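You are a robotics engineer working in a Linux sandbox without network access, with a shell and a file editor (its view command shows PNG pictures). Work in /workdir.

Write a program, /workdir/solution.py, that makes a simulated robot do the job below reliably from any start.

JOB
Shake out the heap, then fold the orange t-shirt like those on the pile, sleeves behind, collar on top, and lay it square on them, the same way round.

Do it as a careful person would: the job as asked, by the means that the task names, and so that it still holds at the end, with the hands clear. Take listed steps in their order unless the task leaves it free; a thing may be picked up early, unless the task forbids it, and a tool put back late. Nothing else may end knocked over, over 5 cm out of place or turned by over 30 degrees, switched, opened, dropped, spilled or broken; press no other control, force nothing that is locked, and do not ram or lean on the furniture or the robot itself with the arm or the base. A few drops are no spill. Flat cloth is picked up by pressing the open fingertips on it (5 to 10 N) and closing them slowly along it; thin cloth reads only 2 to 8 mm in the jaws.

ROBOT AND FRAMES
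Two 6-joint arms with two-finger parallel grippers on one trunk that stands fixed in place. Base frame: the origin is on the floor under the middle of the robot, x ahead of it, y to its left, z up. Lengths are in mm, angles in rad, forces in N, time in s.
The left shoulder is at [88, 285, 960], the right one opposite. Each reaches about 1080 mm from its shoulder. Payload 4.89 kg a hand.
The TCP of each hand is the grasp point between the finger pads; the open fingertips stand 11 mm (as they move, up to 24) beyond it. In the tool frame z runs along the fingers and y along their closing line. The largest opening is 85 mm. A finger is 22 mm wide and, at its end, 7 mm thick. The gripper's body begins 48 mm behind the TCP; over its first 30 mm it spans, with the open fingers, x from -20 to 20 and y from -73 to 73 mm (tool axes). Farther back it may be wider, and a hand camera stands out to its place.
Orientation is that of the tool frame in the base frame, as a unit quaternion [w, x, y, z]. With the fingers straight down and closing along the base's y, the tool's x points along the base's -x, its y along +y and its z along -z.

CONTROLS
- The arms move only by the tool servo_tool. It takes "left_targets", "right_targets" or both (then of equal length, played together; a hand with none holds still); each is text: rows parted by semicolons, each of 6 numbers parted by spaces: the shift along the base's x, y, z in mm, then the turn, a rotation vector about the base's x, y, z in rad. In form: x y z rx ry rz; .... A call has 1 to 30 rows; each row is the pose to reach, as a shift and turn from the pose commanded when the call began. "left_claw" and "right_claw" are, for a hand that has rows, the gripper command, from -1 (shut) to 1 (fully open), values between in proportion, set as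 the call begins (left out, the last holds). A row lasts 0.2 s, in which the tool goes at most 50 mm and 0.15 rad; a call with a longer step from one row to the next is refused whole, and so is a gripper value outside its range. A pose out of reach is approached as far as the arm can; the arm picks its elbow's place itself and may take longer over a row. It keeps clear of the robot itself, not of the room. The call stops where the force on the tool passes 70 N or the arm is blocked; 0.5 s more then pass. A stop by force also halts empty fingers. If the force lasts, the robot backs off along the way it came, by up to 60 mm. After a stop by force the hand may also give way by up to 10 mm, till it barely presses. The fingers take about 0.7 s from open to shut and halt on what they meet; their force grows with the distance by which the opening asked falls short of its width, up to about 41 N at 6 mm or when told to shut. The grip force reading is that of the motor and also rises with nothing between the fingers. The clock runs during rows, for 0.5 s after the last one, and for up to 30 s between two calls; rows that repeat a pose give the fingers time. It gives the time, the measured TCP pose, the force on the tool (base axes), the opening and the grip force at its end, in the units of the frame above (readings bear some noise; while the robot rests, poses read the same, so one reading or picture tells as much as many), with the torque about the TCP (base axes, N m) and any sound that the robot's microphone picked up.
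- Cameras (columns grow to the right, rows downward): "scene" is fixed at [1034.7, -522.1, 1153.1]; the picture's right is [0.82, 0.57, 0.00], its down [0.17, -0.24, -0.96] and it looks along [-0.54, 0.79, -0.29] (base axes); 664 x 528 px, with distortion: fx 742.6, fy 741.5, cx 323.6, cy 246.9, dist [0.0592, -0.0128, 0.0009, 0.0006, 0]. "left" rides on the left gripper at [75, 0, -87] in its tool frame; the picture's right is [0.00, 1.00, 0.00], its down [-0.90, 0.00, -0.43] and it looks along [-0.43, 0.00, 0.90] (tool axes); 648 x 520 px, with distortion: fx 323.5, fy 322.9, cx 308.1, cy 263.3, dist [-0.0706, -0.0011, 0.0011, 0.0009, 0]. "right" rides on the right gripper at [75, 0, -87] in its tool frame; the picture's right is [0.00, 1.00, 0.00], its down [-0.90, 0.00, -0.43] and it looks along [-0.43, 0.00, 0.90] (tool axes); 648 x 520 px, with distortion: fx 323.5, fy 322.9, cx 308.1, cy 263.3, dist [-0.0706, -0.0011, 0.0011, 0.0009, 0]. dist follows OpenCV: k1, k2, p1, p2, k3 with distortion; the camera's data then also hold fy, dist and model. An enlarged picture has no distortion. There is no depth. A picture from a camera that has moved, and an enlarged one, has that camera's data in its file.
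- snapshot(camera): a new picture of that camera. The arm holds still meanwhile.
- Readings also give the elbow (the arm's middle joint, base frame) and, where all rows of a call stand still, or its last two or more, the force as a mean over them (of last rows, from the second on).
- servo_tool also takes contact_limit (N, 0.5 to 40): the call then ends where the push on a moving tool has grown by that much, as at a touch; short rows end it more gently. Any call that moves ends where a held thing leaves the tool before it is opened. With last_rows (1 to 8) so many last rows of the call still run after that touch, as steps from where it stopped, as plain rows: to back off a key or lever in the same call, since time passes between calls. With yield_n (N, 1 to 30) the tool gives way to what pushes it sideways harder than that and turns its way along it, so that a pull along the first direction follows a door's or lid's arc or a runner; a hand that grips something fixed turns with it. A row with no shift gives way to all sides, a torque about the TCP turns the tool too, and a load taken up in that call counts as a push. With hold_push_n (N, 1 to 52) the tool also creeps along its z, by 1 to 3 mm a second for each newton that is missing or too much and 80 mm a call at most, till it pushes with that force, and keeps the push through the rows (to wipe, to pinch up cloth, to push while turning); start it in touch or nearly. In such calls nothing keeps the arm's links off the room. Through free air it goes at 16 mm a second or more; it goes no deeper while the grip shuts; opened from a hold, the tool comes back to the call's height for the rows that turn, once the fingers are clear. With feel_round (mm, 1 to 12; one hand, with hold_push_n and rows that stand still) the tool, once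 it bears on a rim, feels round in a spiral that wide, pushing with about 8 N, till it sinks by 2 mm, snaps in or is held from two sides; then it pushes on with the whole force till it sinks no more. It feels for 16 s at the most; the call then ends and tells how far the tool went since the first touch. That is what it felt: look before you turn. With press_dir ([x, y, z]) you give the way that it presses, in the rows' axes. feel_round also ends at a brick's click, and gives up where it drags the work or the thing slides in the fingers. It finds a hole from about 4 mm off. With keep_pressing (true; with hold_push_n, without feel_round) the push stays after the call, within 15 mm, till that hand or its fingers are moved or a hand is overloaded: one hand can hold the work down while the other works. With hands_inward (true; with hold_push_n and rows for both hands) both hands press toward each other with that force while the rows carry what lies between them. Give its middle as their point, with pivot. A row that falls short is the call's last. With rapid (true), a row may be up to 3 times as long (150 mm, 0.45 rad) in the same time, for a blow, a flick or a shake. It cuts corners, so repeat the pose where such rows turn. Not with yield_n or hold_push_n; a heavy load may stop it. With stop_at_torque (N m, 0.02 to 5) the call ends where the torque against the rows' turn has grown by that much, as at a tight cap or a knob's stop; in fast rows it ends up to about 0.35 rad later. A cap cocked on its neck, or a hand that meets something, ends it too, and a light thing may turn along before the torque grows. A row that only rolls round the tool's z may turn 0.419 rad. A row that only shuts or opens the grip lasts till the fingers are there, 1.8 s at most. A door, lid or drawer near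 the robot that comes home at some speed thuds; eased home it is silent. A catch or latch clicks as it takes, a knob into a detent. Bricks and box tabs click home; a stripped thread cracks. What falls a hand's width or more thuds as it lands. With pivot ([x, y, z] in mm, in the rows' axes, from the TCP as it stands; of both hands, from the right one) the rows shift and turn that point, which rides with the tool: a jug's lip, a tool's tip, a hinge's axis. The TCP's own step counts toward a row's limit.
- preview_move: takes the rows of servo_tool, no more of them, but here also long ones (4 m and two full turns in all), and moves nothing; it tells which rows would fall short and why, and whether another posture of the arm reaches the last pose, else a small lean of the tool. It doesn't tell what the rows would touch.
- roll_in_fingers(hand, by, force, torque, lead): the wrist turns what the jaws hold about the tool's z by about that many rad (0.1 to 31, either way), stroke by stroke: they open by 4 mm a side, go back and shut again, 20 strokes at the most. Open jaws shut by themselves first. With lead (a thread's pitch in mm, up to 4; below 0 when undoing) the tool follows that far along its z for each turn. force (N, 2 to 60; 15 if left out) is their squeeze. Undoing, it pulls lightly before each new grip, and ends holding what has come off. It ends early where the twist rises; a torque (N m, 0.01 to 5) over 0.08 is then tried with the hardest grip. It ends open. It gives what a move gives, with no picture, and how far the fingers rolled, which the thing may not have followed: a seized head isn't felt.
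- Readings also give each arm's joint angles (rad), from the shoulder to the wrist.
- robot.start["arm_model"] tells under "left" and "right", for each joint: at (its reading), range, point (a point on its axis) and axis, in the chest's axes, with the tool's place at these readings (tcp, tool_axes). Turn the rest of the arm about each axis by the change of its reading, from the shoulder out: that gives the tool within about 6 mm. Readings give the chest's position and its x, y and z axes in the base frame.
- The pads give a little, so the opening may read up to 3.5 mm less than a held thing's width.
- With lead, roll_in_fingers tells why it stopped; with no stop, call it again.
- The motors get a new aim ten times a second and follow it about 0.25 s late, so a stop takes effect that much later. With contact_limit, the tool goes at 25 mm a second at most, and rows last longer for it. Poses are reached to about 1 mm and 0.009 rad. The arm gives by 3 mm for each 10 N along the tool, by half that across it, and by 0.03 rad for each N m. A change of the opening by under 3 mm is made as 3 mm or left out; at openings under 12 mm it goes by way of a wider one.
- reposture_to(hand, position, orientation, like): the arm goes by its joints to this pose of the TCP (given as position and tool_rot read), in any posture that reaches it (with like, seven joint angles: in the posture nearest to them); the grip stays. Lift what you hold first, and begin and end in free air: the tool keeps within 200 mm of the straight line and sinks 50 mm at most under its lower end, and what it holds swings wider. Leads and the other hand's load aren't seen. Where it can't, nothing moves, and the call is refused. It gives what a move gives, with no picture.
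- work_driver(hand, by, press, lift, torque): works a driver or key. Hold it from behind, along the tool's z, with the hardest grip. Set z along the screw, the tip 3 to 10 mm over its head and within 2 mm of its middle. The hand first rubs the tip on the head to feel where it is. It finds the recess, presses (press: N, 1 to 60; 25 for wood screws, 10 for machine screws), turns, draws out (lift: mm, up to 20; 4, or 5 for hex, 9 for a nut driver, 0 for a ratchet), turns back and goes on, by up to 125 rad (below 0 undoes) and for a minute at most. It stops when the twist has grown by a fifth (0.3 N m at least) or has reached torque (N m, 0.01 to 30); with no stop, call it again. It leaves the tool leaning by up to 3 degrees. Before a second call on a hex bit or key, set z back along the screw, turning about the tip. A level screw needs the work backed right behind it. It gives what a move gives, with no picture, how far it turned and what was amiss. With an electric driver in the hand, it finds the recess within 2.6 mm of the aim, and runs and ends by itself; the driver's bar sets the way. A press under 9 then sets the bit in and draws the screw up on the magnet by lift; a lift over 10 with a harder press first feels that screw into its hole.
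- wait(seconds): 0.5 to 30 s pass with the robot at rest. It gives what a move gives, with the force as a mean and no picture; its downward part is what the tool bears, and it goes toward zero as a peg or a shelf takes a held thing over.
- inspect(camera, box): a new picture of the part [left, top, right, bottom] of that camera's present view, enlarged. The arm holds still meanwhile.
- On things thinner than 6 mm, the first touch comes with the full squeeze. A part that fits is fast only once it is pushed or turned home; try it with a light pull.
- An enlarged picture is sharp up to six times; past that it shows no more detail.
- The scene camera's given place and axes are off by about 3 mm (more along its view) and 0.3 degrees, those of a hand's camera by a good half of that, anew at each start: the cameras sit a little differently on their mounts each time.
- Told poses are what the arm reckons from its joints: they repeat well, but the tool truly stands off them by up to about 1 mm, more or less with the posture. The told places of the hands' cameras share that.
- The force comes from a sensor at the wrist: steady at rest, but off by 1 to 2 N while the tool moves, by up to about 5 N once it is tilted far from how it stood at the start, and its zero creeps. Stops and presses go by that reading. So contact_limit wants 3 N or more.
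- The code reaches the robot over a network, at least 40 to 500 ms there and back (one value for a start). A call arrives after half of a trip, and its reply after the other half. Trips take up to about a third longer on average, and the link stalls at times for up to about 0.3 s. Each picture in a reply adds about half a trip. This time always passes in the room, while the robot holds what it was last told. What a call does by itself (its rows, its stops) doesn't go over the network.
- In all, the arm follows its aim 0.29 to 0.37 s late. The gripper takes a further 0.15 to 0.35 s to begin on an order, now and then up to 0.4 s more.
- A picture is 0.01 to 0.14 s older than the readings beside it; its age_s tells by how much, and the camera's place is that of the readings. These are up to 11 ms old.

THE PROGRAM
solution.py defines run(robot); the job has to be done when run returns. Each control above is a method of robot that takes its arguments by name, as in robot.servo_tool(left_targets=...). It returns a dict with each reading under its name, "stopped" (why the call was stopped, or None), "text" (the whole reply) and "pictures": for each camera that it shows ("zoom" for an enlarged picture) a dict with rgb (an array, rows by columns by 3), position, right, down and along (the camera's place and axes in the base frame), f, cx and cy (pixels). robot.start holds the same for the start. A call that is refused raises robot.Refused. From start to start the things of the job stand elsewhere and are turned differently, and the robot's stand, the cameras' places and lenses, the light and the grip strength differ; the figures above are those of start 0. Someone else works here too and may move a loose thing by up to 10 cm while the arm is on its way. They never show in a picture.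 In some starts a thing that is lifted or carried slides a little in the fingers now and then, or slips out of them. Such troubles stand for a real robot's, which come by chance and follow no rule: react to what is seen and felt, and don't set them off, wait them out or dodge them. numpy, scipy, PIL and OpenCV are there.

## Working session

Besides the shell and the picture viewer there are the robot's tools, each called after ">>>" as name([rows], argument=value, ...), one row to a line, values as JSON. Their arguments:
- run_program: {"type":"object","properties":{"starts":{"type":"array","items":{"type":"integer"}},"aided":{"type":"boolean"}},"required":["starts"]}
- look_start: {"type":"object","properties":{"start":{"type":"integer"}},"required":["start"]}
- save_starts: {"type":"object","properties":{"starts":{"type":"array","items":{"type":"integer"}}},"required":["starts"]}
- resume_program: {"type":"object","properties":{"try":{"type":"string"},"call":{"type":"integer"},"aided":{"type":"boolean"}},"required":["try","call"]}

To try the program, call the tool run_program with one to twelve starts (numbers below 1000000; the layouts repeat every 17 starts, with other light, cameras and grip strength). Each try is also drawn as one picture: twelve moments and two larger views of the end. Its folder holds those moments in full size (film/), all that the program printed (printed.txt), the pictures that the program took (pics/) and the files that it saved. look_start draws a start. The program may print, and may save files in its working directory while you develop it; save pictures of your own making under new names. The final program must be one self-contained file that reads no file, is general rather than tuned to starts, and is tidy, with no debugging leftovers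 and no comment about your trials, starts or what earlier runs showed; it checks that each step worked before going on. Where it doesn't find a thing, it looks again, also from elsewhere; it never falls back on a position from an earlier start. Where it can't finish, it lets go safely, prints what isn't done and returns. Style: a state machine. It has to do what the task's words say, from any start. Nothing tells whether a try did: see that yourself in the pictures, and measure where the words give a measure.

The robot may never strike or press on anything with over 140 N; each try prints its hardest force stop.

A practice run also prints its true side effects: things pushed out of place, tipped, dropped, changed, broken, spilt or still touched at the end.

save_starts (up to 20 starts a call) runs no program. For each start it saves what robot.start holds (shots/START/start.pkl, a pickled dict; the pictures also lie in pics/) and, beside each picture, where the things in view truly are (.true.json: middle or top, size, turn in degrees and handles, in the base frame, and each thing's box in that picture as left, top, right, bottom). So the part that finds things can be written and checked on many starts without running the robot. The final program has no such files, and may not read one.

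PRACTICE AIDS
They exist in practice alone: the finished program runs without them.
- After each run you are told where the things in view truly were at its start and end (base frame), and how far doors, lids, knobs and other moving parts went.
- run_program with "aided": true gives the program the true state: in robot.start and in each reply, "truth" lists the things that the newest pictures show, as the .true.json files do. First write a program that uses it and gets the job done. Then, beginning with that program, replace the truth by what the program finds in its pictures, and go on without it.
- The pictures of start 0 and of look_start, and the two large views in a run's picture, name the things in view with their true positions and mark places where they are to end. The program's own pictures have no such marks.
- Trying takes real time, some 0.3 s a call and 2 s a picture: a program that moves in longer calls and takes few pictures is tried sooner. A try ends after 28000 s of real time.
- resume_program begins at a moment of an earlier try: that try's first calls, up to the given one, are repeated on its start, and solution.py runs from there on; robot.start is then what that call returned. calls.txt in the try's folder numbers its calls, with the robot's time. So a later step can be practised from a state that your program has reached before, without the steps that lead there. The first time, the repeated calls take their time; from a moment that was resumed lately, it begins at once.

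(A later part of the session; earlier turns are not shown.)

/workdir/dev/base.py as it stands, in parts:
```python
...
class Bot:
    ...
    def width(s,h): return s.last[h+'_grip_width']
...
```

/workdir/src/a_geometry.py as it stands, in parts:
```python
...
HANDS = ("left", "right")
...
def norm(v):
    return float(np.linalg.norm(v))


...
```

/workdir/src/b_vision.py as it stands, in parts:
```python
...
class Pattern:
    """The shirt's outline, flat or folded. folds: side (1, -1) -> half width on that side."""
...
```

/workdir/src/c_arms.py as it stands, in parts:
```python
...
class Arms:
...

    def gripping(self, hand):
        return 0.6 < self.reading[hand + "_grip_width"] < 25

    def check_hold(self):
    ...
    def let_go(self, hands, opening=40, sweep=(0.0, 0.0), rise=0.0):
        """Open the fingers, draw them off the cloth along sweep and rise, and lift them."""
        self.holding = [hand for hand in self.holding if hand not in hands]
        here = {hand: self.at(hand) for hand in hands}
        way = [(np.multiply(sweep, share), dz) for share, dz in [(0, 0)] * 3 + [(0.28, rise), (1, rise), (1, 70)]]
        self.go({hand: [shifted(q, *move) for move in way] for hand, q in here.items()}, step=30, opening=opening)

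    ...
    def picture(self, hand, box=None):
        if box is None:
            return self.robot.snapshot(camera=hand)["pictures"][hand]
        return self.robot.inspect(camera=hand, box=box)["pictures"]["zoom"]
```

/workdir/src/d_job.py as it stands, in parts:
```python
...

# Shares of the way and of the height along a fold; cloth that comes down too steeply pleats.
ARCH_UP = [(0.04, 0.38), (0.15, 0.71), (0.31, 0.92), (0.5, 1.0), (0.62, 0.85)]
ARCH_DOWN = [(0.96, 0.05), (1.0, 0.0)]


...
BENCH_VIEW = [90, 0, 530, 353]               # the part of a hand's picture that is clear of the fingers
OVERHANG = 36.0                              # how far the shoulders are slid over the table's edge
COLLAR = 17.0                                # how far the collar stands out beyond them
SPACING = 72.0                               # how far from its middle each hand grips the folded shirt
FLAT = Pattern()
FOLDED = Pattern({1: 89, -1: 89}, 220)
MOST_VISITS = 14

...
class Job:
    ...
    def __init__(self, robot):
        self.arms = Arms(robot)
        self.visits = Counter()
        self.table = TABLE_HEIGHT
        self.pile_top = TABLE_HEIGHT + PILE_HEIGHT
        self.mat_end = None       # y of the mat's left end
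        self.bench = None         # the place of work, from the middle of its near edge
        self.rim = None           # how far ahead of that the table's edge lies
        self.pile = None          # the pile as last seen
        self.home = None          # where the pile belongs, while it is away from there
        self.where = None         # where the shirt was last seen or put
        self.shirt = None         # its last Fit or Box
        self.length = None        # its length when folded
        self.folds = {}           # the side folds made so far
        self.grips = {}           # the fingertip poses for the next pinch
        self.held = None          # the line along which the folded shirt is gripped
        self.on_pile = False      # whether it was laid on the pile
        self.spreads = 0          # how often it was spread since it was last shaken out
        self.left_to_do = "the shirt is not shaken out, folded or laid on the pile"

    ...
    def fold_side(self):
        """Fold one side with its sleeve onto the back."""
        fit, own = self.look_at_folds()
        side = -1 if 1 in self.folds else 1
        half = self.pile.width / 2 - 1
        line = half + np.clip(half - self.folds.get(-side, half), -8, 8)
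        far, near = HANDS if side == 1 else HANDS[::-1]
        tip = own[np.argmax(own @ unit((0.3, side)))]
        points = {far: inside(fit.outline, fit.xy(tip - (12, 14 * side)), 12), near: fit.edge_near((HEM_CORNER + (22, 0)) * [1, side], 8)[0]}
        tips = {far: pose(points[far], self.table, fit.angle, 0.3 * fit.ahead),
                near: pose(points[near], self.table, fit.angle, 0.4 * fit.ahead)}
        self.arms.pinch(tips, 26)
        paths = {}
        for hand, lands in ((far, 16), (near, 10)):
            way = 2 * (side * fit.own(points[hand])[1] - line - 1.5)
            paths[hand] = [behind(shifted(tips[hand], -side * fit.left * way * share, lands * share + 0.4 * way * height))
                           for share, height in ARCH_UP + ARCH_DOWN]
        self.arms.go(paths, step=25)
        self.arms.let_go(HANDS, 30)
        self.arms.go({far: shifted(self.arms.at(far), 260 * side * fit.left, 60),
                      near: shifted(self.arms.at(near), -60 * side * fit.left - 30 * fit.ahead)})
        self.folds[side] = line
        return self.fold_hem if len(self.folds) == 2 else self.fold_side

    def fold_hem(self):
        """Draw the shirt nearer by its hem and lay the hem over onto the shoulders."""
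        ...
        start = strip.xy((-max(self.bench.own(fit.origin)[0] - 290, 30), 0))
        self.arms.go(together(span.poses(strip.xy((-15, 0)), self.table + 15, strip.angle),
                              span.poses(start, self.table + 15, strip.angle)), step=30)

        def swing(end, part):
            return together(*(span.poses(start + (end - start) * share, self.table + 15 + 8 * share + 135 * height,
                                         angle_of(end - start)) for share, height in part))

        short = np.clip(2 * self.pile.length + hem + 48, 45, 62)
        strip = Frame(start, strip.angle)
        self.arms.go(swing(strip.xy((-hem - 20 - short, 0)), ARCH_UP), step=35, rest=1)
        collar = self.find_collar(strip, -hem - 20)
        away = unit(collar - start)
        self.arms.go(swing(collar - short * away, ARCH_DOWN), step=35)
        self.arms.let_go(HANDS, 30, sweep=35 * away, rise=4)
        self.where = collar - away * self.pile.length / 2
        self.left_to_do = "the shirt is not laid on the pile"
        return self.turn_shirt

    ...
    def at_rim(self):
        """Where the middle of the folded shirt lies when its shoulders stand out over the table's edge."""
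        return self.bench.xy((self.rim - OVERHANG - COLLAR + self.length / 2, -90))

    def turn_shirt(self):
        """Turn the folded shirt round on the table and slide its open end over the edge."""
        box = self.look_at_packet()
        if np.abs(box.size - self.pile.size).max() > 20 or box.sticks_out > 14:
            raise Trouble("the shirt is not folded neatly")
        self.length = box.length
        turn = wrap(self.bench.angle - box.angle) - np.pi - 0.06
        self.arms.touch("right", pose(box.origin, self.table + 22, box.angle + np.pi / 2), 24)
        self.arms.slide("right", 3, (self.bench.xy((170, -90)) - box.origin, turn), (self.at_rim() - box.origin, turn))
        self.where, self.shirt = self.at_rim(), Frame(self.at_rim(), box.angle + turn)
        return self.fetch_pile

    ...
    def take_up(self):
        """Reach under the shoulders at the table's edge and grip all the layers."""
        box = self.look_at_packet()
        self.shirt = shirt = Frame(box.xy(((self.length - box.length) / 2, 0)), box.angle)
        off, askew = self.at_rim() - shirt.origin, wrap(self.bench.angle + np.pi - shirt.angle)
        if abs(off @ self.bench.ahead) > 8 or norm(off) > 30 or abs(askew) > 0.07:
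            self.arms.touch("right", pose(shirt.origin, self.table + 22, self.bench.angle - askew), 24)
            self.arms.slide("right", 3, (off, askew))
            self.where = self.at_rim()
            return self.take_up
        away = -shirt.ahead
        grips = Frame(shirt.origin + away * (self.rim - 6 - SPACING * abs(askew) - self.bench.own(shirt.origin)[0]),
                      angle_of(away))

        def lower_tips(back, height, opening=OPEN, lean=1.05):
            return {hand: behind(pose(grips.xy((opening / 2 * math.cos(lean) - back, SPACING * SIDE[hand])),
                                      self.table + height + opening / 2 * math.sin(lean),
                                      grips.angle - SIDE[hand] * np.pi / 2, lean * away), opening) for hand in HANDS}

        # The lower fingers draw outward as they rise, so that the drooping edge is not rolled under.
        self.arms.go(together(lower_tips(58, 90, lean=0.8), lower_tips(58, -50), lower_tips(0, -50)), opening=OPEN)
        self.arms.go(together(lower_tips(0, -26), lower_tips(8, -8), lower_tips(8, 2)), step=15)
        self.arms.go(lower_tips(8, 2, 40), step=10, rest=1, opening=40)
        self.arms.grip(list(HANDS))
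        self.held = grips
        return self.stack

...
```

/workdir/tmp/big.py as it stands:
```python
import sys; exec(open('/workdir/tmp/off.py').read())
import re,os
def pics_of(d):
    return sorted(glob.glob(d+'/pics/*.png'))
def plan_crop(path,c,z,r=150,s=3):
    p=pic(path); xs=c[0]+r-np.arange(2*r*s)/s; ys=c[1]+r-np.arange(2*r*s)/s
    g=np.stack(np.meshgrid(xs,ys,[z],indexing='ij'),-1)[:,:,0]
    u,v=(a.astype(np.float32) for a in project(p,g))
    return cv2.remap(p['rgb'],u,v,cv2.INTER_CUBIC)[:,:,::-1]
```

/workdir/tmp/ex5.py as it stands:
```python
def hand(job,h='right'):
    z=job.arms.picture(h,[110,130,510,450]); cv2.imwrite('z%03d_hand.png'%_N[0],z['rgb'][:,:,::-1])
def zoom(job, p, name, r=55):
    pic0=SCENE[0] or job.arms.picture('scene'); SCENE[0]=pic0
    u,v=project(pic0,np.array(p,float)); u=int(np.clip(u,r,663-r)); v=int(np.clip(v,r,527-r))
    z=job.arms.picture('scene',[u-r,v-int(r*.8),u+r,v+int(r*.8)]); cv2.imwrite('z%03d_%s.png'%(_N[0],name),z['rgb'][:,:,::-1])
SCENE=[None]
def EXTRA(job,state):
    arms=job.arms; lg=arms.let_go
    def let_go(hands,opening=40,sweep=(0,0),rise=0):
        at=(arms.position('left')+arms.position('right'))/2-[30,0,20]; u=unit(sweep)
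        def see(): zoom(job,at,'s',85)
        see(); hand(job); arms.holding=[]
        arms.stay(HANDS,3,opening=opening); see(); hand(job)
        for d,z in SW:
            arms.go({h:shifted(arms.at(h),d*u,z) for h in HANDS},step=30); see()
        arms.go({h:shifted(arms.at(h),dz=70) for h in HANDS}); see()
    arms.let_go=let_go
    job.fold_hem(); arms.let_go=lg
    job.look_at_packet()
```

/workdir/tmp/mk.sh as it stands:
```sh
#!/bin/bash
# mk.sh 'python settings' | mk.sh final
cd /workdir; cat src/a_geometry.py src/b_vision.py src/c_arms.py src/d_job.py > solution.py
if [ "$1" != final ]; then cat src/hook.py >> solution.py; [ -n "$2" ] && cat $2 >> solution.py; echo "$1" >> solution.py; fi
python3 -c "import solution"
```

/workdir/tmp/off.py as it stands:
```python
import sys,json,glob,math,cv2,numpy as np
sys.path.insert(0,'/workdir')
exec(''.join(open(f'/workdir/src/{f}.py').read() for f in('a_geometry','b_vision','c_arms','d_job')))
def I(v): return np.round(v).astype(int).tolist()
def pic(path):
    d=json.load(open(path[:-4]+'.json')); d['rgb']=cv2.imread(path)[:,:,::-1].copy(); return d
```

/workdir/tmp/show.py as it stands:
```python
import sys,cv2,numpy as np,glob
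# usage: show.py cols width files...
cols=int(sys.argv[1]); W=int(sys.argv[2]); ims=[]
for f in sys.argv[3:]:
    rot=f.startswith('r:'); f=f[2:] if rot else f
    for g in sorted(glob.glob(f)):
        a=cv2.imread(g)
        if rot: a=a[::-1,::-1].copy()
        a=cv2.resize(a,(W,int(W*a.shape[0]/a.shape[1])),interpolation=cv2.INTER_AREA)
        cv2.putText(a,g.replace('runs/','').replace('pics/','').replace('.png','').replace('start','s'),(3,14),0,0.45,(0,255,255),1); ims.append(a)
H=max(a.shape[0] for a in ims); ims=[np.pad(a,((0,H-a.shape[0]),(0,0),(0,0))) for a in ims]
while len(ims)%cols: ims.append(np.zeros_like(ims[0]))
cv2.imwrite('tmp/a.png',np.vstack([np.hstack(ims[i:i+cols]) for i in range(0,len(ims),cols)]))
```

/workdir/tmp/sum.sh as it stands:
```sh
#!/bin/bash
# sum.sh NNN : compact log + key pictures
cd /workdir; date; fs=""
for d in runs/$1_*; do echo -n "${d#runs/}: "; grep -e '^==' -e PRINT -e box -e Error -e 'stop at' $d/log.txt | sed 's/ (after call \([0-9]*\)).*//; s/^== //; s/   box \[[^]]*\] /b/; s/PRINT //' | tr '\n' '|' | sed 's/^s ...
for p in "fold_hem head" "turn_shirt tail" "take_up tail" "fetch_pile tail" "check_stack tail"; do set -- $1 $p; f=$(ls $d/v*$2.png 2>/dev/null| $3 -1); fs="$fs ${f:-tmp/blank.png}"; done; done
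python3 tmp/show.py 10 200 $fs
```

View /workdir/tmp/a.png

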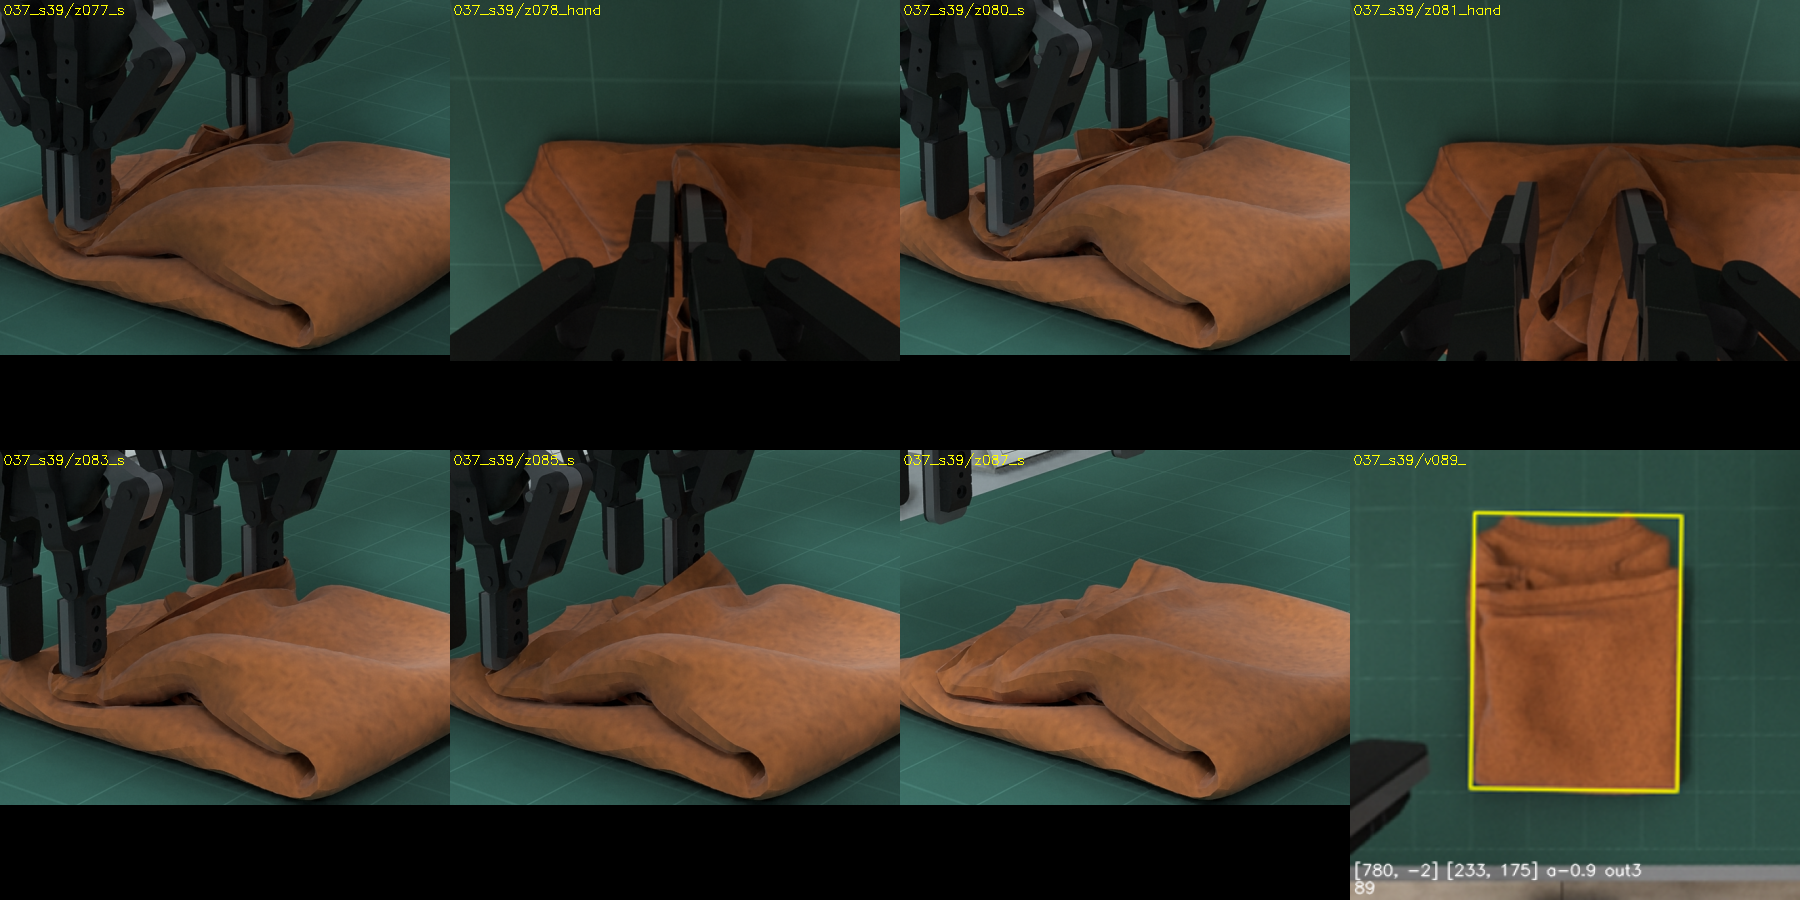

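```bash
cd /workdir; python3 - <<'E'
s=open('src/d_job.py').read()
def rep(a,b):
    global s
    assert a in s, a
    s=s.replace(a,b)
rep('''# Shares of the way and of the height along a fold; cloth that comes down too steeply pleats.
ARCH_UP = [(0.04, 0.38), (0.15, 0.71), (0.31, 0.92), (0.5, 1.0), (0.62, 0.85)]
ARCH_DOWN = [(0.96, 0.05), (1.0, 0.0)]
''','''# The held edge's progress and height in a fold, as shares of its whole way. The flap hangs
# about plumb from it: on a lower path it drags the shirt along, on a steeper one it pleats.
ARCH_UP = [(0.08, 0.14), (0.3, 0.36), (0.48, 0.48), (0.58, 0.45)]
ARCH_DOWN = [(0.97, 0.06), (1.0, 0.0)]
''')
rep("lands * share + 0.4 * way * height","lands * share + way * height")
rep("self.table + 15 + 8 * share + 135 * height,","self.table + 15 + 8 * share + norm(end - start) * height,")
rep("np.clip(2 * self.pile.length + hem + 48, 45, 62)","np.clip(2 * self.pile.length + hem + 42, 40, 52)")
rep("sweep=35 * away, rise=4)","sweep=35 * away)")
open('src/d_job.py','w').write(s)
E
tmp/mk.sh "SW=[(35,0)]; RESUME='/workdir/runs/036_start39/state_65_fold_hem.pkl'" tmp/ex5.py
```

```text
(no output)
```

>>> resume_program(try="036_start39", call=65)

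```text
start 39: the program ran to its end; ended at 182 s after 22 calls; force stops 0; side effects: none; picture: runs/038_start39/film.png
truly, at the start (base frame, mm): orange t-shirt middle [792.0, 167.0, 762.0], its own corners (two of the hem, then the upper outer ends) [[713.0, 172.0, 731.0], [786.0, 171.0, 731.0], [829.0, 63.0, 731.0], [747.0, 250.0, 731.0]], the middle of its top edge [873.0, 134.0, 735.0], 21% lying open; folded orange t-shirt middle [861.0, 427.0, 761.0], turned -86.0 degrees; folded orange t-shirt middle [875.0, 422.0, 740.0], turned -88.0 degrees
truly, at the end (base frame, mm): orange t-shirt middle [756.0, -5.0, 743.0], its own corners (two of the hem, then the upper outer ends) [[859.0, -18.0, 736.0], [852.0, 24.0, 743.0], [775.0, -31.0, 740.0], [783.0, 37.0, 745.0]], the middle of its top edge [871.0, 4.0, 732.0], 27% lying open; folded orange t-shirt middle [861.0, 427.0, 761.0], turned -86.0 degrees; folded orange t-shirt middle [875.0, 422.0, 740.0], turned -88.0 degrees
```

```bash
cd /workdir; d=$(ls -d runs/* | tail -1); echo $d; tail -9 $d/log.txt | cut -c1-150; python3 tmp/show.py 5 380 "$d/z*s.png" "$(ls $d/v*.png | tail -1)"
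```

```text
runs/038_start39
71 r67 t166  L[457, 64, 766] y-1.58 l0.01 F[0, 0, -1] w3.1 R[456, -72, 766] y1.56 l0.00 F[1, 1, 0] w2.8
72 r91 t169  L[676, 61, 942] y-1.57 l0.00 F[-1, 0, -1] w3.1 R[674, -74, 943] y1.56 l0.01 F[0, 0, 0] w2.8
PRINT collar 417 [[412.0, 90.0], [413.0, -74.0]]
75 r115 t172  L[828, 66, 777] y-1.55 l0.01 F[-1, 0, 0] w3.1 R[829, -69, 777] y1.58 l0.00 F[1, 1, 1] w2.8
79 r146 t174  L[828, 67, 777] y-1.55 l0.01 F[-1, 0, 0] w30.1 R[829, -69, 777] y1.58 l0.00 F[1, 1, 1] w30.1
82 r163 t176  L[862, 67, 777] y-1.55 l0.01 F[-1, 0, -1] w30.1 R[864, -69, 777] y1.58 l0.01 F[0, 1, 1] w30.1
84 r174 t178  L[863, 67, 846] y-1.55 l0.01 F[-1, 0, -1] w30.1 R[864, -69, 846] y1.58 l0.01 F[1, 0, 1] w30.1
86 r185 t181  L[566, 380, 951] y0.00 l0.00 F[0, 0, -1] w85.2 R[784, 48, 1055] y1.58 l0.36 F[1, 0, 0] w84.9
   box [768, -7] [217, 177] a2.1 out3
```

View /workdir/tmp/a.png

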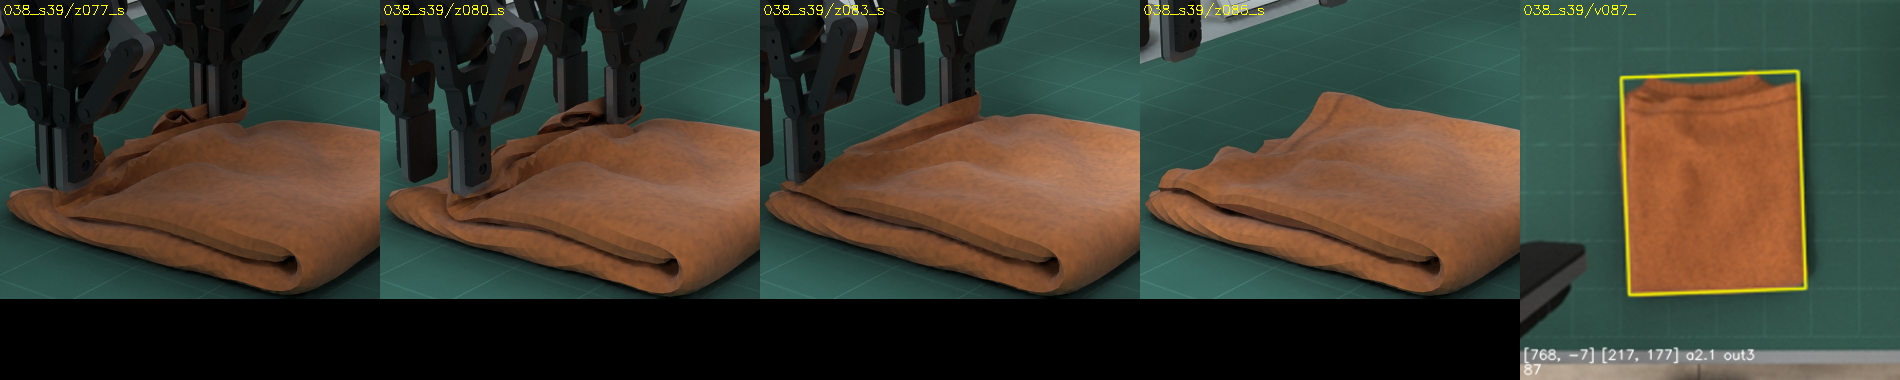

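```bash
cd /workdir; for d in runs/036_start*; do echo -n "$d "; grep -B1 '== stack' $d/log.txt | grep -o 'w[0-9.]*' | tr '\n' ' '; grep -A2 '== stack' $d/log.txt | tail -1 | grep -o 'w[0-9.]\+' | tr '\n' ' '; echo; done; sed -n '/== find_end (after call 13/,$p' runs/036_start39/log.txt | cut -c1-140 | tail -12; grep -A8 '== fold_hem' runs/036_start66/log.txt | head -9 | cut -c1-140
```

```text
runs/036_start39 w3.7 w4.0 w3.7 w4.0 
runs/036_start41 w4.1 w3.7 w4.1 w3.7 
runs/036_start45 w3.5 w3.2 w3.5 w3.2 
runs/036_start47 w3.6 w3.6 w3.6 w3.2 
runs/036_start52 
runs/036_start56 w3.6 w3.2 w3.6 w3.2 
runs/036_start60 w3.6 w4.4 w3.6 w4.4 
runs/036_start66 
== find_end (after call 130) table 730.4 top 771.4 {1: 84.14613971472417, -1: 84.16183070966792}
131 r1498 t298  L[566, 380, 951] y-0.00 l0.00 F[0, 0, -1] w85.2 R[746, -122, 1046] y1.57 l0.28 F[2, 0, 1] w85.2
== pick_up (after call 132) table 730.4 top 771.4 {1: 84.14613971472417, -1: 84.16183070966792}
133 r1503 t303  R[567, -380, 950] y0.01 l0.01 F[0, 0, 0] w85.2
134 r1520 t308  L[749, -235, 767] y0.23 l0.29 F[-1, 1, 13] w40.9
135 r1532 t310  L[748, -235, 767] y0.23 l0.29 F[0, 1, 9] w40.3
136 r1585 t316  L[749, -236, 762] y0.23 l0.28 F[-2, 0, 7] w0.9
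== shake_out (after call 136) table 730.4 top 771.4 {1: 84.14613971472417, -1: 84.16183070966792}
137 r1600 t320  L[725, 61, 1297] y-0.40 l0.22 F[-1, 0, -1] w0.0 R[506, -480, 1000] y-0.01 l0.01 F[1, 0, 1] w85.2
PRINT shake_out: the shirt slipped out of the fingers
== recover (after call 137) table 730.4 top 771.4 {1: 84.14613971472417, -1: 84.16183070966792}
stop at recover
== fold_hem (after call 85) table 729.6 top 770.4 {1: 87.12722336958758, -1: np.float64(87.77043950002674)}
86 r1245 t248  L[566, 380, 950] y-0.00 l0.00 F[0, 0, 1] w85.3 R[646, -20, 1199] y-0.00 l0.13 F[0, 0, 0] w85.3
   fit m0.87 c0.98 o0 a-1 [1048, -1]
88 r1254 t253  L[625, 78, 761] y-1.59 l0.00 F[1, 1, 2] w29.7 R[621, -58, 761] y1.55 l0.00 F[0, 0, 0] w29.7
89 r1268 t255  L[624, 78, 760] y-1.59 l0.01 F[0, 1, 5] w30.0 R[621, -58, 756] y1.55 l0.01 F[0, -1, 7] w30.0
90 r1285 t257  L[625, 79, 760] y-1.59 l0.00 F[-2, 1, 7] w0.0 R[621, -57, 757] y1.55 l0.00 F[1, -1, 6] w2.7
91 r1310 t262  L[625, 79, 826] y-1.59 l0.00 F[0, 0, 0] w40.0 R[620, -57, 824] y1.55 l0.00 F[0, 0, 0] w40.0
PRINT fold_hem: the fingers closed on nothing
== fold_hem (after call 91) table 729.6 top 770.4 {1: 90.27531122885597, -1: 90.86076316829158}
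```

```bash
cd /workdir; python3 - <<'E'
s=open('src/d_job.py').read()
def rep(a,b):
    global s
    assert a in s, a
    s=s.replace(a,b)
rep("np.clip(2 * self.pile.length + hem + 42, 40, 52)","np.clip(2 * self.pile.length + hem + 43, 43, 50)")
rep("(self.rim - OVERHANG - COLLAR + self.length / 2, -90)","(self.rim - self.overhang - COLLAR + self.length / 2, -90)")
rep("        self.length = box.length\n","        self.length, self.overhang = box.length, OVERHANG\n")
rep("        self.folds = {}           # the side","        self.overhang = OVERHANG  # how far its shoulders are slid over the table's edge\n        self.folds = {}           # the side")
rep("# how far the shoulders are slid over the table's edge","# enough of the shoulders to grip; more would curl under")
rep("""        self.held = grips
""","""        if min(self.arms.width(hand) for hand in HANDS) < ALL_LAYERS:
            self.arms.let_go(HANDS, sweep=-45 * away)
            self.overhang += 11
            raise (Missed if self.overhang < OVERHANG + 30 else Trouble)("the hem is not in the grip")
        self.held = grips
""")
rep("FLAT = Pattern()","ALL_LAYERS = 4.7                             # the least opening with both shoulder and hem in the jaws\nFLAT = Pattern()")
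rep("MOST_VISITS = 14","MOST_VISITS = 24")
open('src/d_job.py','w').write(s)
s=open('src/c_arms.py').read()
rep('''    def gripping(self, hand):
        return 0.6 < self.reading[hand + "_grip_width"] < 25
''','''    def width(self, hand):
        return self.reading[hand + "_grip_width"]

    def gripping(self, hand):
        return 0.6 < self.width(hand) < 25
''')
open('src/c_arms.py','w').write(s)
E
tmp/mk.sh "STOP={'recover':0}; LIMIT=480"
```

```text
(no output)
```

>>> run_program(starts=[39,41,45,47,56,61,66,67])

```text
start 39: the program ran to its end; ended at 326 s after 135 calls; force stops 0; side effects: none; picture: runs/039_start39/film.png
truly, at the start (base frame, mm): orange t-shirt middle [792.0, 167.0, 762.0], its own corners (two of the hem, then the upper outer ends) [[713.0, 172.0, 731.0], [786.0, 171.0, 731.0], [829.0, 63.0, 731.0], [747.0, 250.0, 731.0]], the middle of its top edge [873.0, 134.0, 735.0], 21% lying open; folded orange t-shirt middle [861.0, 427.0, 761.0], turned -86.0 degrees; folded orange t-shirt middle [875.0, 422.0, 740.0], turned -88.0 degrees
truly, at the end (base frame, mm): orange t-shirt middle [854.0, 428.0, 784.0], its own corners (two of the hem, then the upper outer ends) [[941.0, 470.0, 781.0], [961.0, 426.0, 780.0], [852.0, 456.0, 783.0], [880.0, 401.0, 781.0]], the middle of its top edge [970.0, 436.0, 779.0], 26% lying open; folded orange t-shirt middle [857.0, 431.0, 761.0], turned -86.0 degrees; folded orange t-shirt middle [870.0, 426.0, 740.0], turned -89.0 degrees

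start 41: the program ran to its end; ended at 75 s after 33 calls; force stops 0; side effects: merch tee is still touched; picture: runs/039_start41/film.png
truly, at the start (base frame, mm): orange t-shirt middle [826.0, 234.0, 762.0], its own corners (two of the hem, then the upper outer ends) [[747.0, 229.0, 731.0], [819.0, 238.0, 731.0], [876.0, 136.0, 731.0], [770.0, 311.0, 731.0]], the middle of its top edge [910.0, 212.0, 735.0], 21% lying open; folded orange t-shirt middle [854.0, 571.0, 761.0], turned -122.0 degrees; folded orange t-shirt middle [856.0, 564.0, 740.0], turned -125.0 degrees
truly, at the end (base frame, mm): orange t-shirt middle [789.0, -166.0, 820.0], its own corners (two of the hem, then the upper outer ends) [[794.0, -287.0, 1064.0], [817.0, -294.0, 795.0], [753.0, 42.0, 733.0], [826.0, -298.0, 731.0]], the middle of its top edge [809.0, -67.0, 734.0], 18% lying open; folded orange t-shirt middle [854.0, 571.0, 761.0], turned -122.0 degrees

start 45: the program ran to its end; ended at 493 s after 183 calls; force stops 0; side effects: merch pile was pushed out of place; picture: runs/039_start45/film.png
truly, at the start (base frame, mm): orange t-shirt middle [825.0, 198.0, 762.0], its own corners (two of the hem, then the upper outer ends) [[748.0, 178.0, 731.0], [818.0, 200.0, 731.0], [893.0, 111.0, 731.0], [756.0, 262.0, 731.0]], the middle of its top edge [912.0, 192.0, 735.0], 21% lying open; folded orange t-shirt middle [869.0, 441.0, 761.0], turned -65.0 degrees; folded orange t-shirt middle [881.0, 436.0, 740.0], turned -68.0 degrees
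truly, at the end (base frame, mm): orange t-shirt middle [650.0, -91.0, 741.0], its own corners (two of the hem, then the upper outer ends) [[562.0, -53.0, 739.0], [561.0, -112.0, 733.0], [639.0, -59.0, 740.0], [616.0, -124.0, 750.0]], the middle of its top edge [546.0, -93.0, 697.0], 25% lying open; folded orange t-shirt middle [743.0, 153.0, 761.0], turned -65.0 degrees; folded orange t-shirt middle [756.0, 149.0, 740.0], turned -67.0 degrees

start 47: the program ran to its end; ended at 328 s after 134 calls; force stops 0; side effects: none; picture: runs/039_start47/film.png
truly, at the start (base frame, mm): orange t-shirt middle [850.0, 177.0, 762.0], its own corners (two of the hem, then the upper outer ends) [[771.0, 171.0, 731.0], [843.0, 181.0, 731.0], [902.0, 80.0, 731.0], [793.0, 253.0, 731.0]], the middle of its top edge [934.0, 157.0, 735.0], 20% lying open
truly, at the end (base frame, mm): orange t-shirt middle [901.0, 460.0, 784.0], its own corners (two of the hem, then the upper outer ends) [[985.0, 500.0, 781.0], [999.0, 457.0, 784.0], [899.0, 478.0, 781.0], [928.0, 422.0, 780.0]], the middle of its top edge [1012.0, 476.0, 775.0], 26% lying open; folded orange t-shirt middle [905.0, 458.0, 761.0], turned -83.0 degrees; folded orange t-shirt middle [923.0, 469.0, 740.0], turned -85.0 degrees

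start 56: the program ran to its end; ended at 494 s after 184 calls; force stops 0; side effects: merch pile was pushed out of place; picture: runs/039_start56/film.png
truly, at the start (base frame, mm): orange t-shirt middle [792.0, 167.0, 762.0], its own corners (two of the hem, then the upper outer ends) [[713.0, 172.0, 731.0], [786.0, 171.0, 731.0], [829.0, 63.0, 731.0], [747.0, 250.0, 731.0]], the middle of its top edge [873.0, 134.0, 735.0], 21% lying open
truly, at the end (base frame, mm): orange t-shirt middle [728.0, 161.0, 784.0], its own corners (two of the hem, then the upper outer ends) [[812.0, 200.0, 779.0], [803.0, 81.0, 782.0], [741.0, 180.0, 786.0], [758.0, 100.0, 791.0]], the middle of its top edge [837.0, 188.0, 778.0], 27% lying open; folded orange t-shirt middle [744.0, 155.0, 761.0], turned -86.0 degrees; folded orange t-shirt middle [757.0, 151.0, 740.0], turned -88.0 degrees; duster middle [1132.0, -113.0, 747.0], its own corners [[1091.0, 4.0, 732.0], [1140.0, -71.0, 731.0], [1183.0, -207.0, 731.0], [1151.0, -47.0, 733.0]], 22% lying open

start 61: the program ran to its end; ended at 366 s after 142 calls; force stops 0; side effects: none; picture: runs/039_start61/film.png
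truly, at the start (base frame, mm): orange t-shirt middle [834.0, 241.0, 762.0], its own corners (two of the hem, then the upper outer ends) [[755.0, 241.0, 731.0], [828.0, 245.0, 731.0], [879.0, 140.0, 731.0], [784.0, 321.0, 731.0]], the middle of its top edge [917.0, 214.0, 735.0], 20% lying open; folded orange t-shirt middle [901.0, 557.0, 761.0], turned -109.0 degrees
truly, at the end (base frame, mm): orange t-shirt middle [894.0, 561.0, 783.0], its own corners (two of the hem, then the upper outer ends) [[995.0, 584.0, 781.0], [971.0, 506.0, 786.0], [911.0, 576.0, 782.0], [900.0, 513.0, 788.0]], the middle of its top edge [999.0, 521.0, 775.0], 28% lying open; folded orange t-shirt middle [899.0, 561.0, 761.0], turned -109.0 degrees; folded orange t-shirt middle [905.0, 552.0, 740.0], turned -112.0 degrees

start 66: the program ran to its end; ended at 453 s after 158 calls; force stops 0; side effects: merch pile was pushed out of place; picture: runs/039_start66/film.png
truly, at the start (base frame, mm): orange t-shirt middle [824.0, 155.0, 762.0], its own corners (two of the hem, then the upper outer ends) [[748.0, 133.0, 731.0], [817.0, 157.0, 731.0], [894.0, 69.0, 731.0], [753.0, 218.0, 731.0]], the middle of its top edge [911.0, 151.0, 735.0], 20% lying open
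truly, at the end (base frame, mm): orange t-shirt middle [743.0, 154.0, 785.0], its own corners (two of the hem, then the upper outer ends) [[792.0, 239.0, 782.0], [842.0, 161.0, 780.0], [748.0, 189.0, 795.0], [785.0, 120.0, 780.0]], the middle of its top edge [852.0, 187.0, 773.0], 27% lying open; folded orange t-shirt middle [750.0, 158.0, 761.0], turned -76.0 degrees; folded orange t-shirt middle [763.0, 160.0, 740.0], turned -78.0 degrees

start 67: the program ran to its end; ended at 310 s after 135 calls; force stops 0; side effects: none; picture: runs/039_start67/film.png
truly, at the start (base frame, mm): orange t-shirt middle [765.0, 200.0, 762.0], its own corners (two of the hem, then the upper outer ends) [[690.0, 228.0, 731.0], [760.0, 206.0, 731.0], [770.0, 90.0, 731.0], [746.0, 293.0, 731.0]], the middle of its top edge [832.0, 145.0, 735.0], 20% lying open; folded orange t-shirt middle [772.0, 463.0, 761.0], turned -72.0 degrees; folded orange t-shirt middle [785.0, 463.0, 740.0], turned -74.0 degrees
truly, at the end (base frame, mm): orange t-shirt middle [760.0, 464.0, 784.0], its own corners (two of the hem, then the upper outer ends) [[825.0, 538.0, 779.0], [850.0, 480.0, 782.0], [751.0, 486.0, 784.0], [800.0, 438.0, 780.0]], the middle of its top edge [871.0, 503.0, 773.0], 27% lying open; folded orange t-shirt middle [767.0, 463.0, 761.0], turned -72.0 degrees; folded orange t-shirt middle [780.0, 462.0, 740.0], turned -75.0 degrees
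```

```bash
cd /workdir; tmp/sum.sh 039
```

```text
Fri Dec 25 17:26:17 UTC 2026
039_start39: b[218, 177] a4.2 out4|PSDJ|PSDJ|S|fold_side|fold_side|fold_hem|collar 411 [[403.0, 90.0], [397.0, -82.0]]|turn_shirt|b[215, 172] a-3.7 out1|fetch_pile|b[218, 176] a4.3 out4|fetch_pile|b[217, 176] a4.2 out3|take_up|b[202, 173] a-179.6 out2|stack|check_stack|b[214, 182] a5.8 out3|print at -53 5|return_stack|check_stack|b[214, 180] a5.1 out2|print at -53 6|Done: the shirt lies folded on the pile.|t326
039_start41: b[222, 180] a-31.8 out4|pick_up|shake_out|draw_out|draw_out: the shirt slipped out of the fingers|recover|stop at recover|t75
039_start45: b[224, 181] a25.4 out3|PSDJ|PSDJ|S|PSDJ|S|PSDJ|S|fold_side|fold_side|fold_hem|collar 418 [[420.0, 97.0], [422.0, -77.0]]|turn_shirt|b[228, 179] a-0.5 out4|fetch_pile|b[223, 182] a25.4 out3|fetch_pile|b[224, 182] a25.7 out3|take_up|b[212, 179] a178.7 out2|take_up|stop at take_up|t492
039_start47: b[220, 178] a8.3 out4|PSDJ|PSDJ|S|fold_side|fold_side|fold_hem|collar 419 [[416.0, 91.0], [420.0, -85.0]]|turn_shirt|b[227, 175] a-4.6 out3|fetch_pile|b[220, 178] a8.4 out4|fetch_pile|b[227, 179] a8.1 out2|take_up|b[206, 175] a-178.2 out2|stack|check_stack|b[219, 187] a9.6 out3|print at -52 8|return_stack|check_stack|b[218, 186] a8.4 out3|print at -52 7|Done: the shirt lies folded on the pile.|t328
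039_start56: b[221, 179] a4.4 out4|PSDJ|PSDJ|S|PSDJ|S|fold_side|fold_side|fold_hem|collar 415 [[417.0, 59.0], [415.0, -114.0]]|turn_shirt|b[236, 183] a1.4 out6|fetch_pile|b[221, 179] a4.6 out3|fetch_pile|b[220, 179] a4.8 out3|take_up|b[222, 183] a-178.6 out6|take_up: the hem is not in the grip|take_up|b[222, 184] a-178.5 out5|take_up|b[214, 185] a178.8 out5|take_up: the hem is not in the grip|take_up|b[214, 185] a178.8 out5|take_up|b[212, 187] a-178.5 out3|stack|check_stack|stop at check_stack|t494
039_start61: b[220, 178] a-18.7 out3|PSDJ|PSDJ|S|fold_side|fold_side|fold_hem|collar 416 [[408.0, 97.0], [412.0, -78.0]]|turn_shirt|b[219, 184] a-5.6 out3|fetch_pile|b[220, 178] a-18.6 out4|fetch_pile|b[220, 178] a-18.1 out3|take_up|b[204, 183] a178.8 out3|take_up|b[204, 185] a-179.7 out2|stack|check_stack|b[219, 191] a-17.1 out2|print at -52 -8|return_stack|check_stack|b[220, 189] a-18.1 out2|print at -52 -7|Done: the shirt lies folded on the pile.|t365
039_start66: b[218, 177] a14.6 out3|PSDJ|PSDJ|S|fold_side|fold_side|fold_side: the fingers closed on nothing|fold_side|fold_side: the fingers closed on nothing|fold_side|fold_side: the fingers closed on nothing|fold_side|fold_hem|collar 413 [[407.0, 92.0], [420.0, -87.0]]|turn_shirt|b[226, 180] a-5.3 out10|fetch_pile|b[218, 177] a14.8 out4|fetch_pile|b[219, 177] a15.0 out4|take_up|b[207, 179] a-178.1 out12|take_up: the hem is not in the grip|take_up|b[209, 179] a-177.0 out12|take_up|b[198, 181] a179.1 out11|stack|check_stack|b[221, 183] a16.5 out13|print at -47 -2|check_stack: the shirt does not lie neatly on the pile|recover|stop at recover|t452
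039_start67: b[220, 178] a18.5 out4|PSDJ|PSDJ|S|fold_side|fold_side|fold_hem|collar 416 [[417.0, 88.0], [418.0, -85.0]]|turn_shirt|b[228, 175] a-9.1 out3|fetch_pile|b[220, 178] a18.5 out4|fetch_pile|b[220, 178] a18.6 out3|take_up|b[206, 174] a-179.8 out2|stack|check_stack|b[224, 186] a19.1 out2|print at -51 0|return_stack|check_stack|b[222, 185] a18.1 out2|print at -50 1|Done: the shirt lies folded on the pile.|t310
```

View /workdir/tmp/a.png

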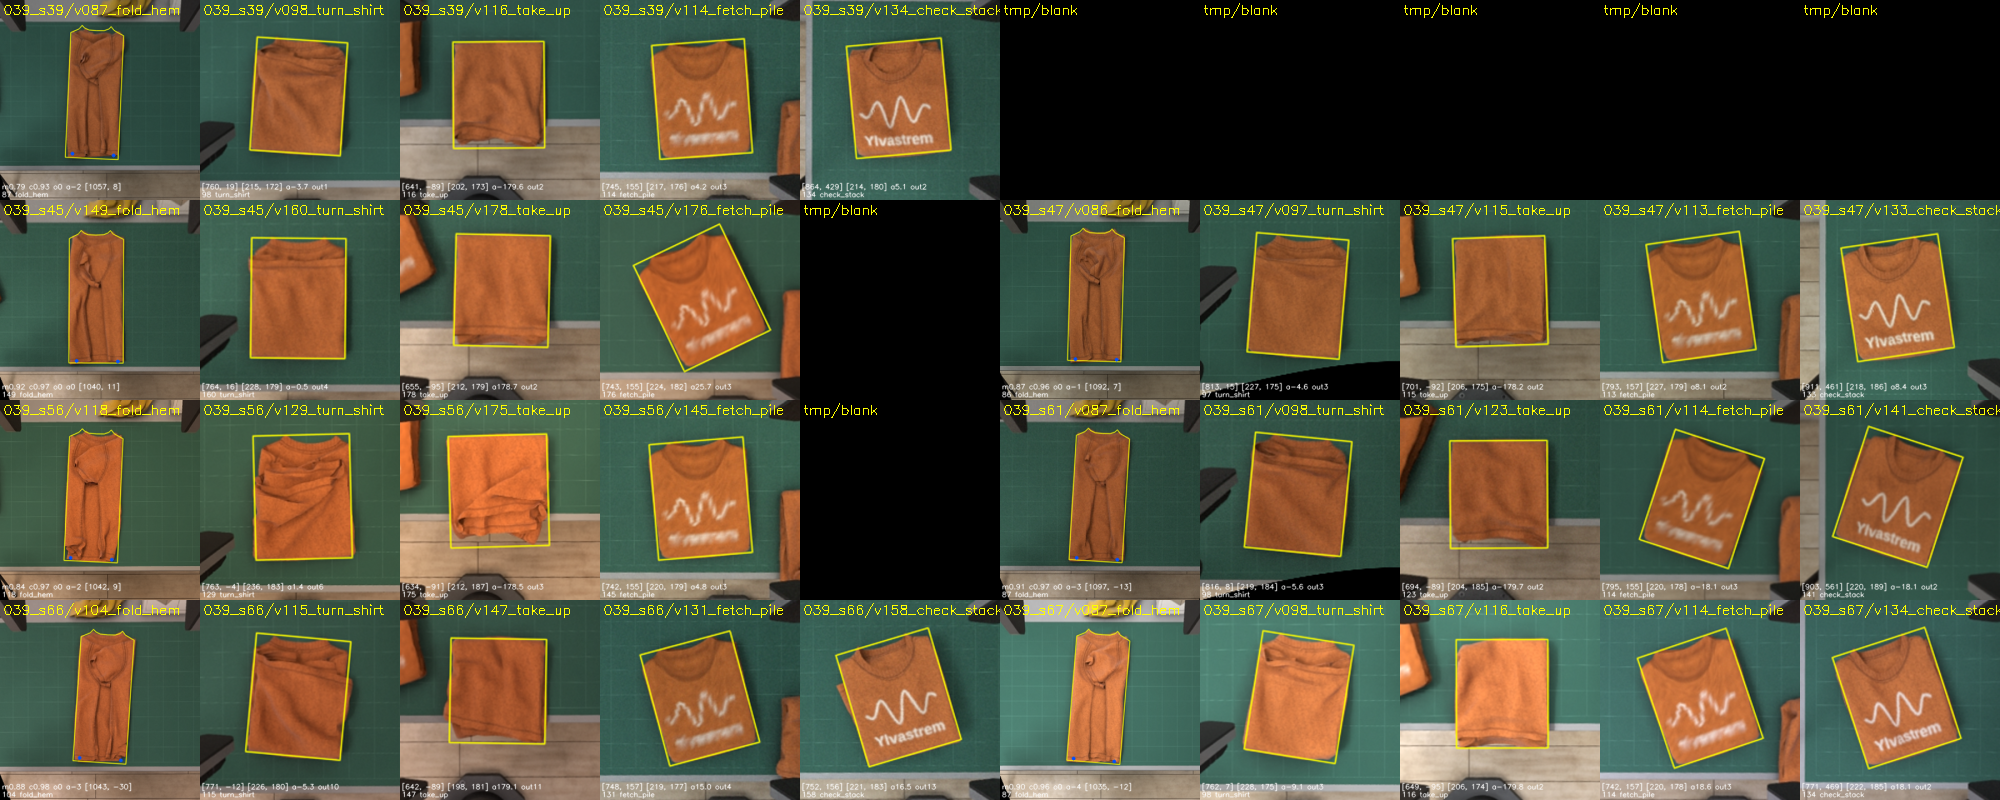

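```bash
cd /workdir; cat > tmp/strips.py <<'E'
import sys; exec(open('/workdir/tmp/big.py').read())
ims=[]
for d in sys.argv[1:]:
    d='runs/'+d.replace('_','_start'); ps=[p for p in pics_of(d) if not '/000_' in p]
    calls=[l.split() for l in open(d+'/calls.txt')]; pc=[int(c[0]) for c in calls if c[-1] in('snapshot','inspect')]
    n=max(int(re.search(r'state_(\d+)',f).group(1)) for f in glob.glob(d+'/state_*_fold_hem.pkl'))
    k=[i for i,c in enumerate(pc) if c>n][0]
    log=open(d+'/log.txt').read(); m=re.findall(r'== fold_hem.*\n.*\n   fit .*\[(\d+), (-?\d+)\]',log)[-1]
    a=plan_crop(ps[k],(int(m[0])-220,int(m[1])),736,240,2)[:,270:690][:,:]
    col=[a]
    if len(ps)>k+3:
        m=re.findall(r'== turn_shirt.*\n.*\n   box \[(\d+), (-?\d+)\]',log)
        col.append(plan_crop(ps[k+3],(int(m[-1][0]),int(m[-1][1])),745,130,2)[:,50:470] if m else np.zeros((520,420,3),np.uint8))
    else: col.append(np.zeros((520,420,3),np.uint8))
    a=np.vstack(col).copy(); cv2.putText(a,d[5:],(5,25),0,0.8,(0,255,255),2); ims.append(a)
a=np.hstack(ims); s=min(1,2000/a.shape[1]); cv2.imwrite('tmp/a.png',cv2.resize(a,None,fx=s,fy=s,interpolation=cv2.INTER_AREA))
E
python3 tmp/strips.py 039_56 039_66 039_67 039_61 039_45 032_44 032_50 032_45; for s in 56 66 67 61; do awk '/== fold_hem/{c++} /== turn_shirt/{if(c)exit} c==1' runs/039_start$s/log.txt | grep '^[0-9]' | sed -n '2,7p' | cut -c1-150; echo; done
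```

```text
119 r1145 t334  L[618, 98, 761] y-1.61 l0.01 F[0, 0, 1] w30.2 R[612, -38, 762] y1.53 l0.00 F[0, 0, 1] w29.9
120 r1152 t335  L[619, 98, 756] y-1.61 l0.01 F[0, 1, 6] w30.2 R[613, -38, 757] y1.52 l0.01 F[0, 0, 4] w29.9
121 r1162 t337  L[620, 98, 756] y-1.61 l0.01 F[1, 0, 7] w1.4 R[613, -37, 758] y1.53 l0.01 F[1, 0, 7] w2.9
122 r1172 t339  L[458, 105, 765] y-1.61 l0.01 F[1, 0, 0] w1.4 R[451, -31, 765] y1.53 l0.01 F[0, 0, 0] w2.9
123 r1187 t343  L[671, 94, 938] y-1.61 l0.00 F[0, 1, 0] w1.4 R[665, -40, 937] y1.53 l0.01 F[0, 0, 0] w2.9
126 r1204 t346  L[828, 63, 777] y-1.68 l0.00 F[0, 0, 0] w1.4 R[812, -71, 777] y1.47 l0.00 F[0, 0, 1] w2.9

105 r1033 t310  L[624, 65, 761] y-1.64 l0.00 F[0, 0, 1] w29.7 R[614, -71, 760] y1.51 l0.01 F[0, 0, 0] w30.0
106 r1041 t311  L[624, 65, 758] y-1.64 l0.00 F[0, 0, 3] w30.0 R[615, -71, 756] y1.51 l0.01 F[-1, -1, 7] w30.5
107 r1072 t318  L[624, 65, 758] y-1.64 l0.01 F[-1, 0, 7] w4.1 R[616, -71, 757] y1.51 l0.00 F[0, 1, 6] w1.6
108 r1084 t320  L[467, 76, 765] y-1.65 l0.00 F[1, 0, 0] w4.1 R[456, -60, 765] y1.50 l0.00 F[0, 0, 0] w1.6
109 r1103 t324  L[679, 62, 938] y-1.65 l0.00 F[0, 0, 0] w4.1 R[670, -74, 937] y1.50 l0.00 F[-1, 0, 0] w1.6
112 r1124 t328  L[834, 53, 777] y-1.64 l0.00 F[0, 0, 0] w4.1 R[826, -82, 776] y1.50 l0.00 F[0, 1, 0] w1.6

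88 r759 t210  L[614, 88, 761] y-1.65 l0.01 F[-1, 0, 0] w29.9 R[603, -48, 761] y1.48 l0.00 F[0, 0, 0] w29.9
89 r765 t212  L[615, 88, 757] y-1.65 l0.01 F[-1, 1, 7] w29.9 R[604, -48, 757] y1.48 l0.01 F[-1, -1, 6] w29.9
90 r774 t213  L[615, 88, 758] y-1.65 l0.01 F[0, -1, 6] w2.9 R[604, -47, 758] y1.48 l0.01 F[1, 1, 8] w2.2
91 r783 t215  L[458, 101, 765] y-1.66 l0.00 F[0, 0, 0] w2.9 R[446, -34, 764] y1.48 l0.01 F[0, 0, -1] w2.2
92 r801 t218  L[674, 83, 939] y-1.66 l0.00 F[-1, 0, 0] w2.9 R[661, -52, 939] y1.48 l0.00 F[-1, 0, 0] w2.2
95 r817 t221  L[828, 70, 776] y-1.66 l0.00 F[-1, 0, 0] w2.9 R[818, -66, 776] y1.48 l0.00 F[0, 0, 1] w2.2

88 r779 t232  L[675, 76, 761] y-1.63 l0.00 F[0, 0, 0] w30.0 R[666, -60, 761] y1.51 l0.00 F[0, 0, 0] w30.0
89 r786 t234  L[675, 75, 757] y-1.63 l0.01 F[0, 2, 8] w30.0 R[667, -60, 757] y1.51 l0.01 F[0, -1, 8] w30.4
90 r802 t236  L[675, 76, 758] y-1.63 l0.00 F[2, 0, 6] w3.6 R[667, -60, 758] y1.51 l0.01 F[1, 0, 6] w1.6
91 r814 t238  L[510, 86, 766] y-1.63 l0.00 F[0, 0, -1] w3.6 R[502, -50, 766] y1.51 l0.01 F[0, 0, 0] w1.6
92 r836 t243  L[724, 72, 940] y-1.63 l0.00 F[0, 0, 0] w3.6 R[717, -63, 939] y1.51 l0.00 F[0, 1, 0] w1.6
95 r856 t246  L[873, 73, 777] y-1.61 l0.00 F[0, 0, 0] w3.6 R[868, -62, 777] y1.53 l0.00 F[0, 0, 0] w1.6
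```

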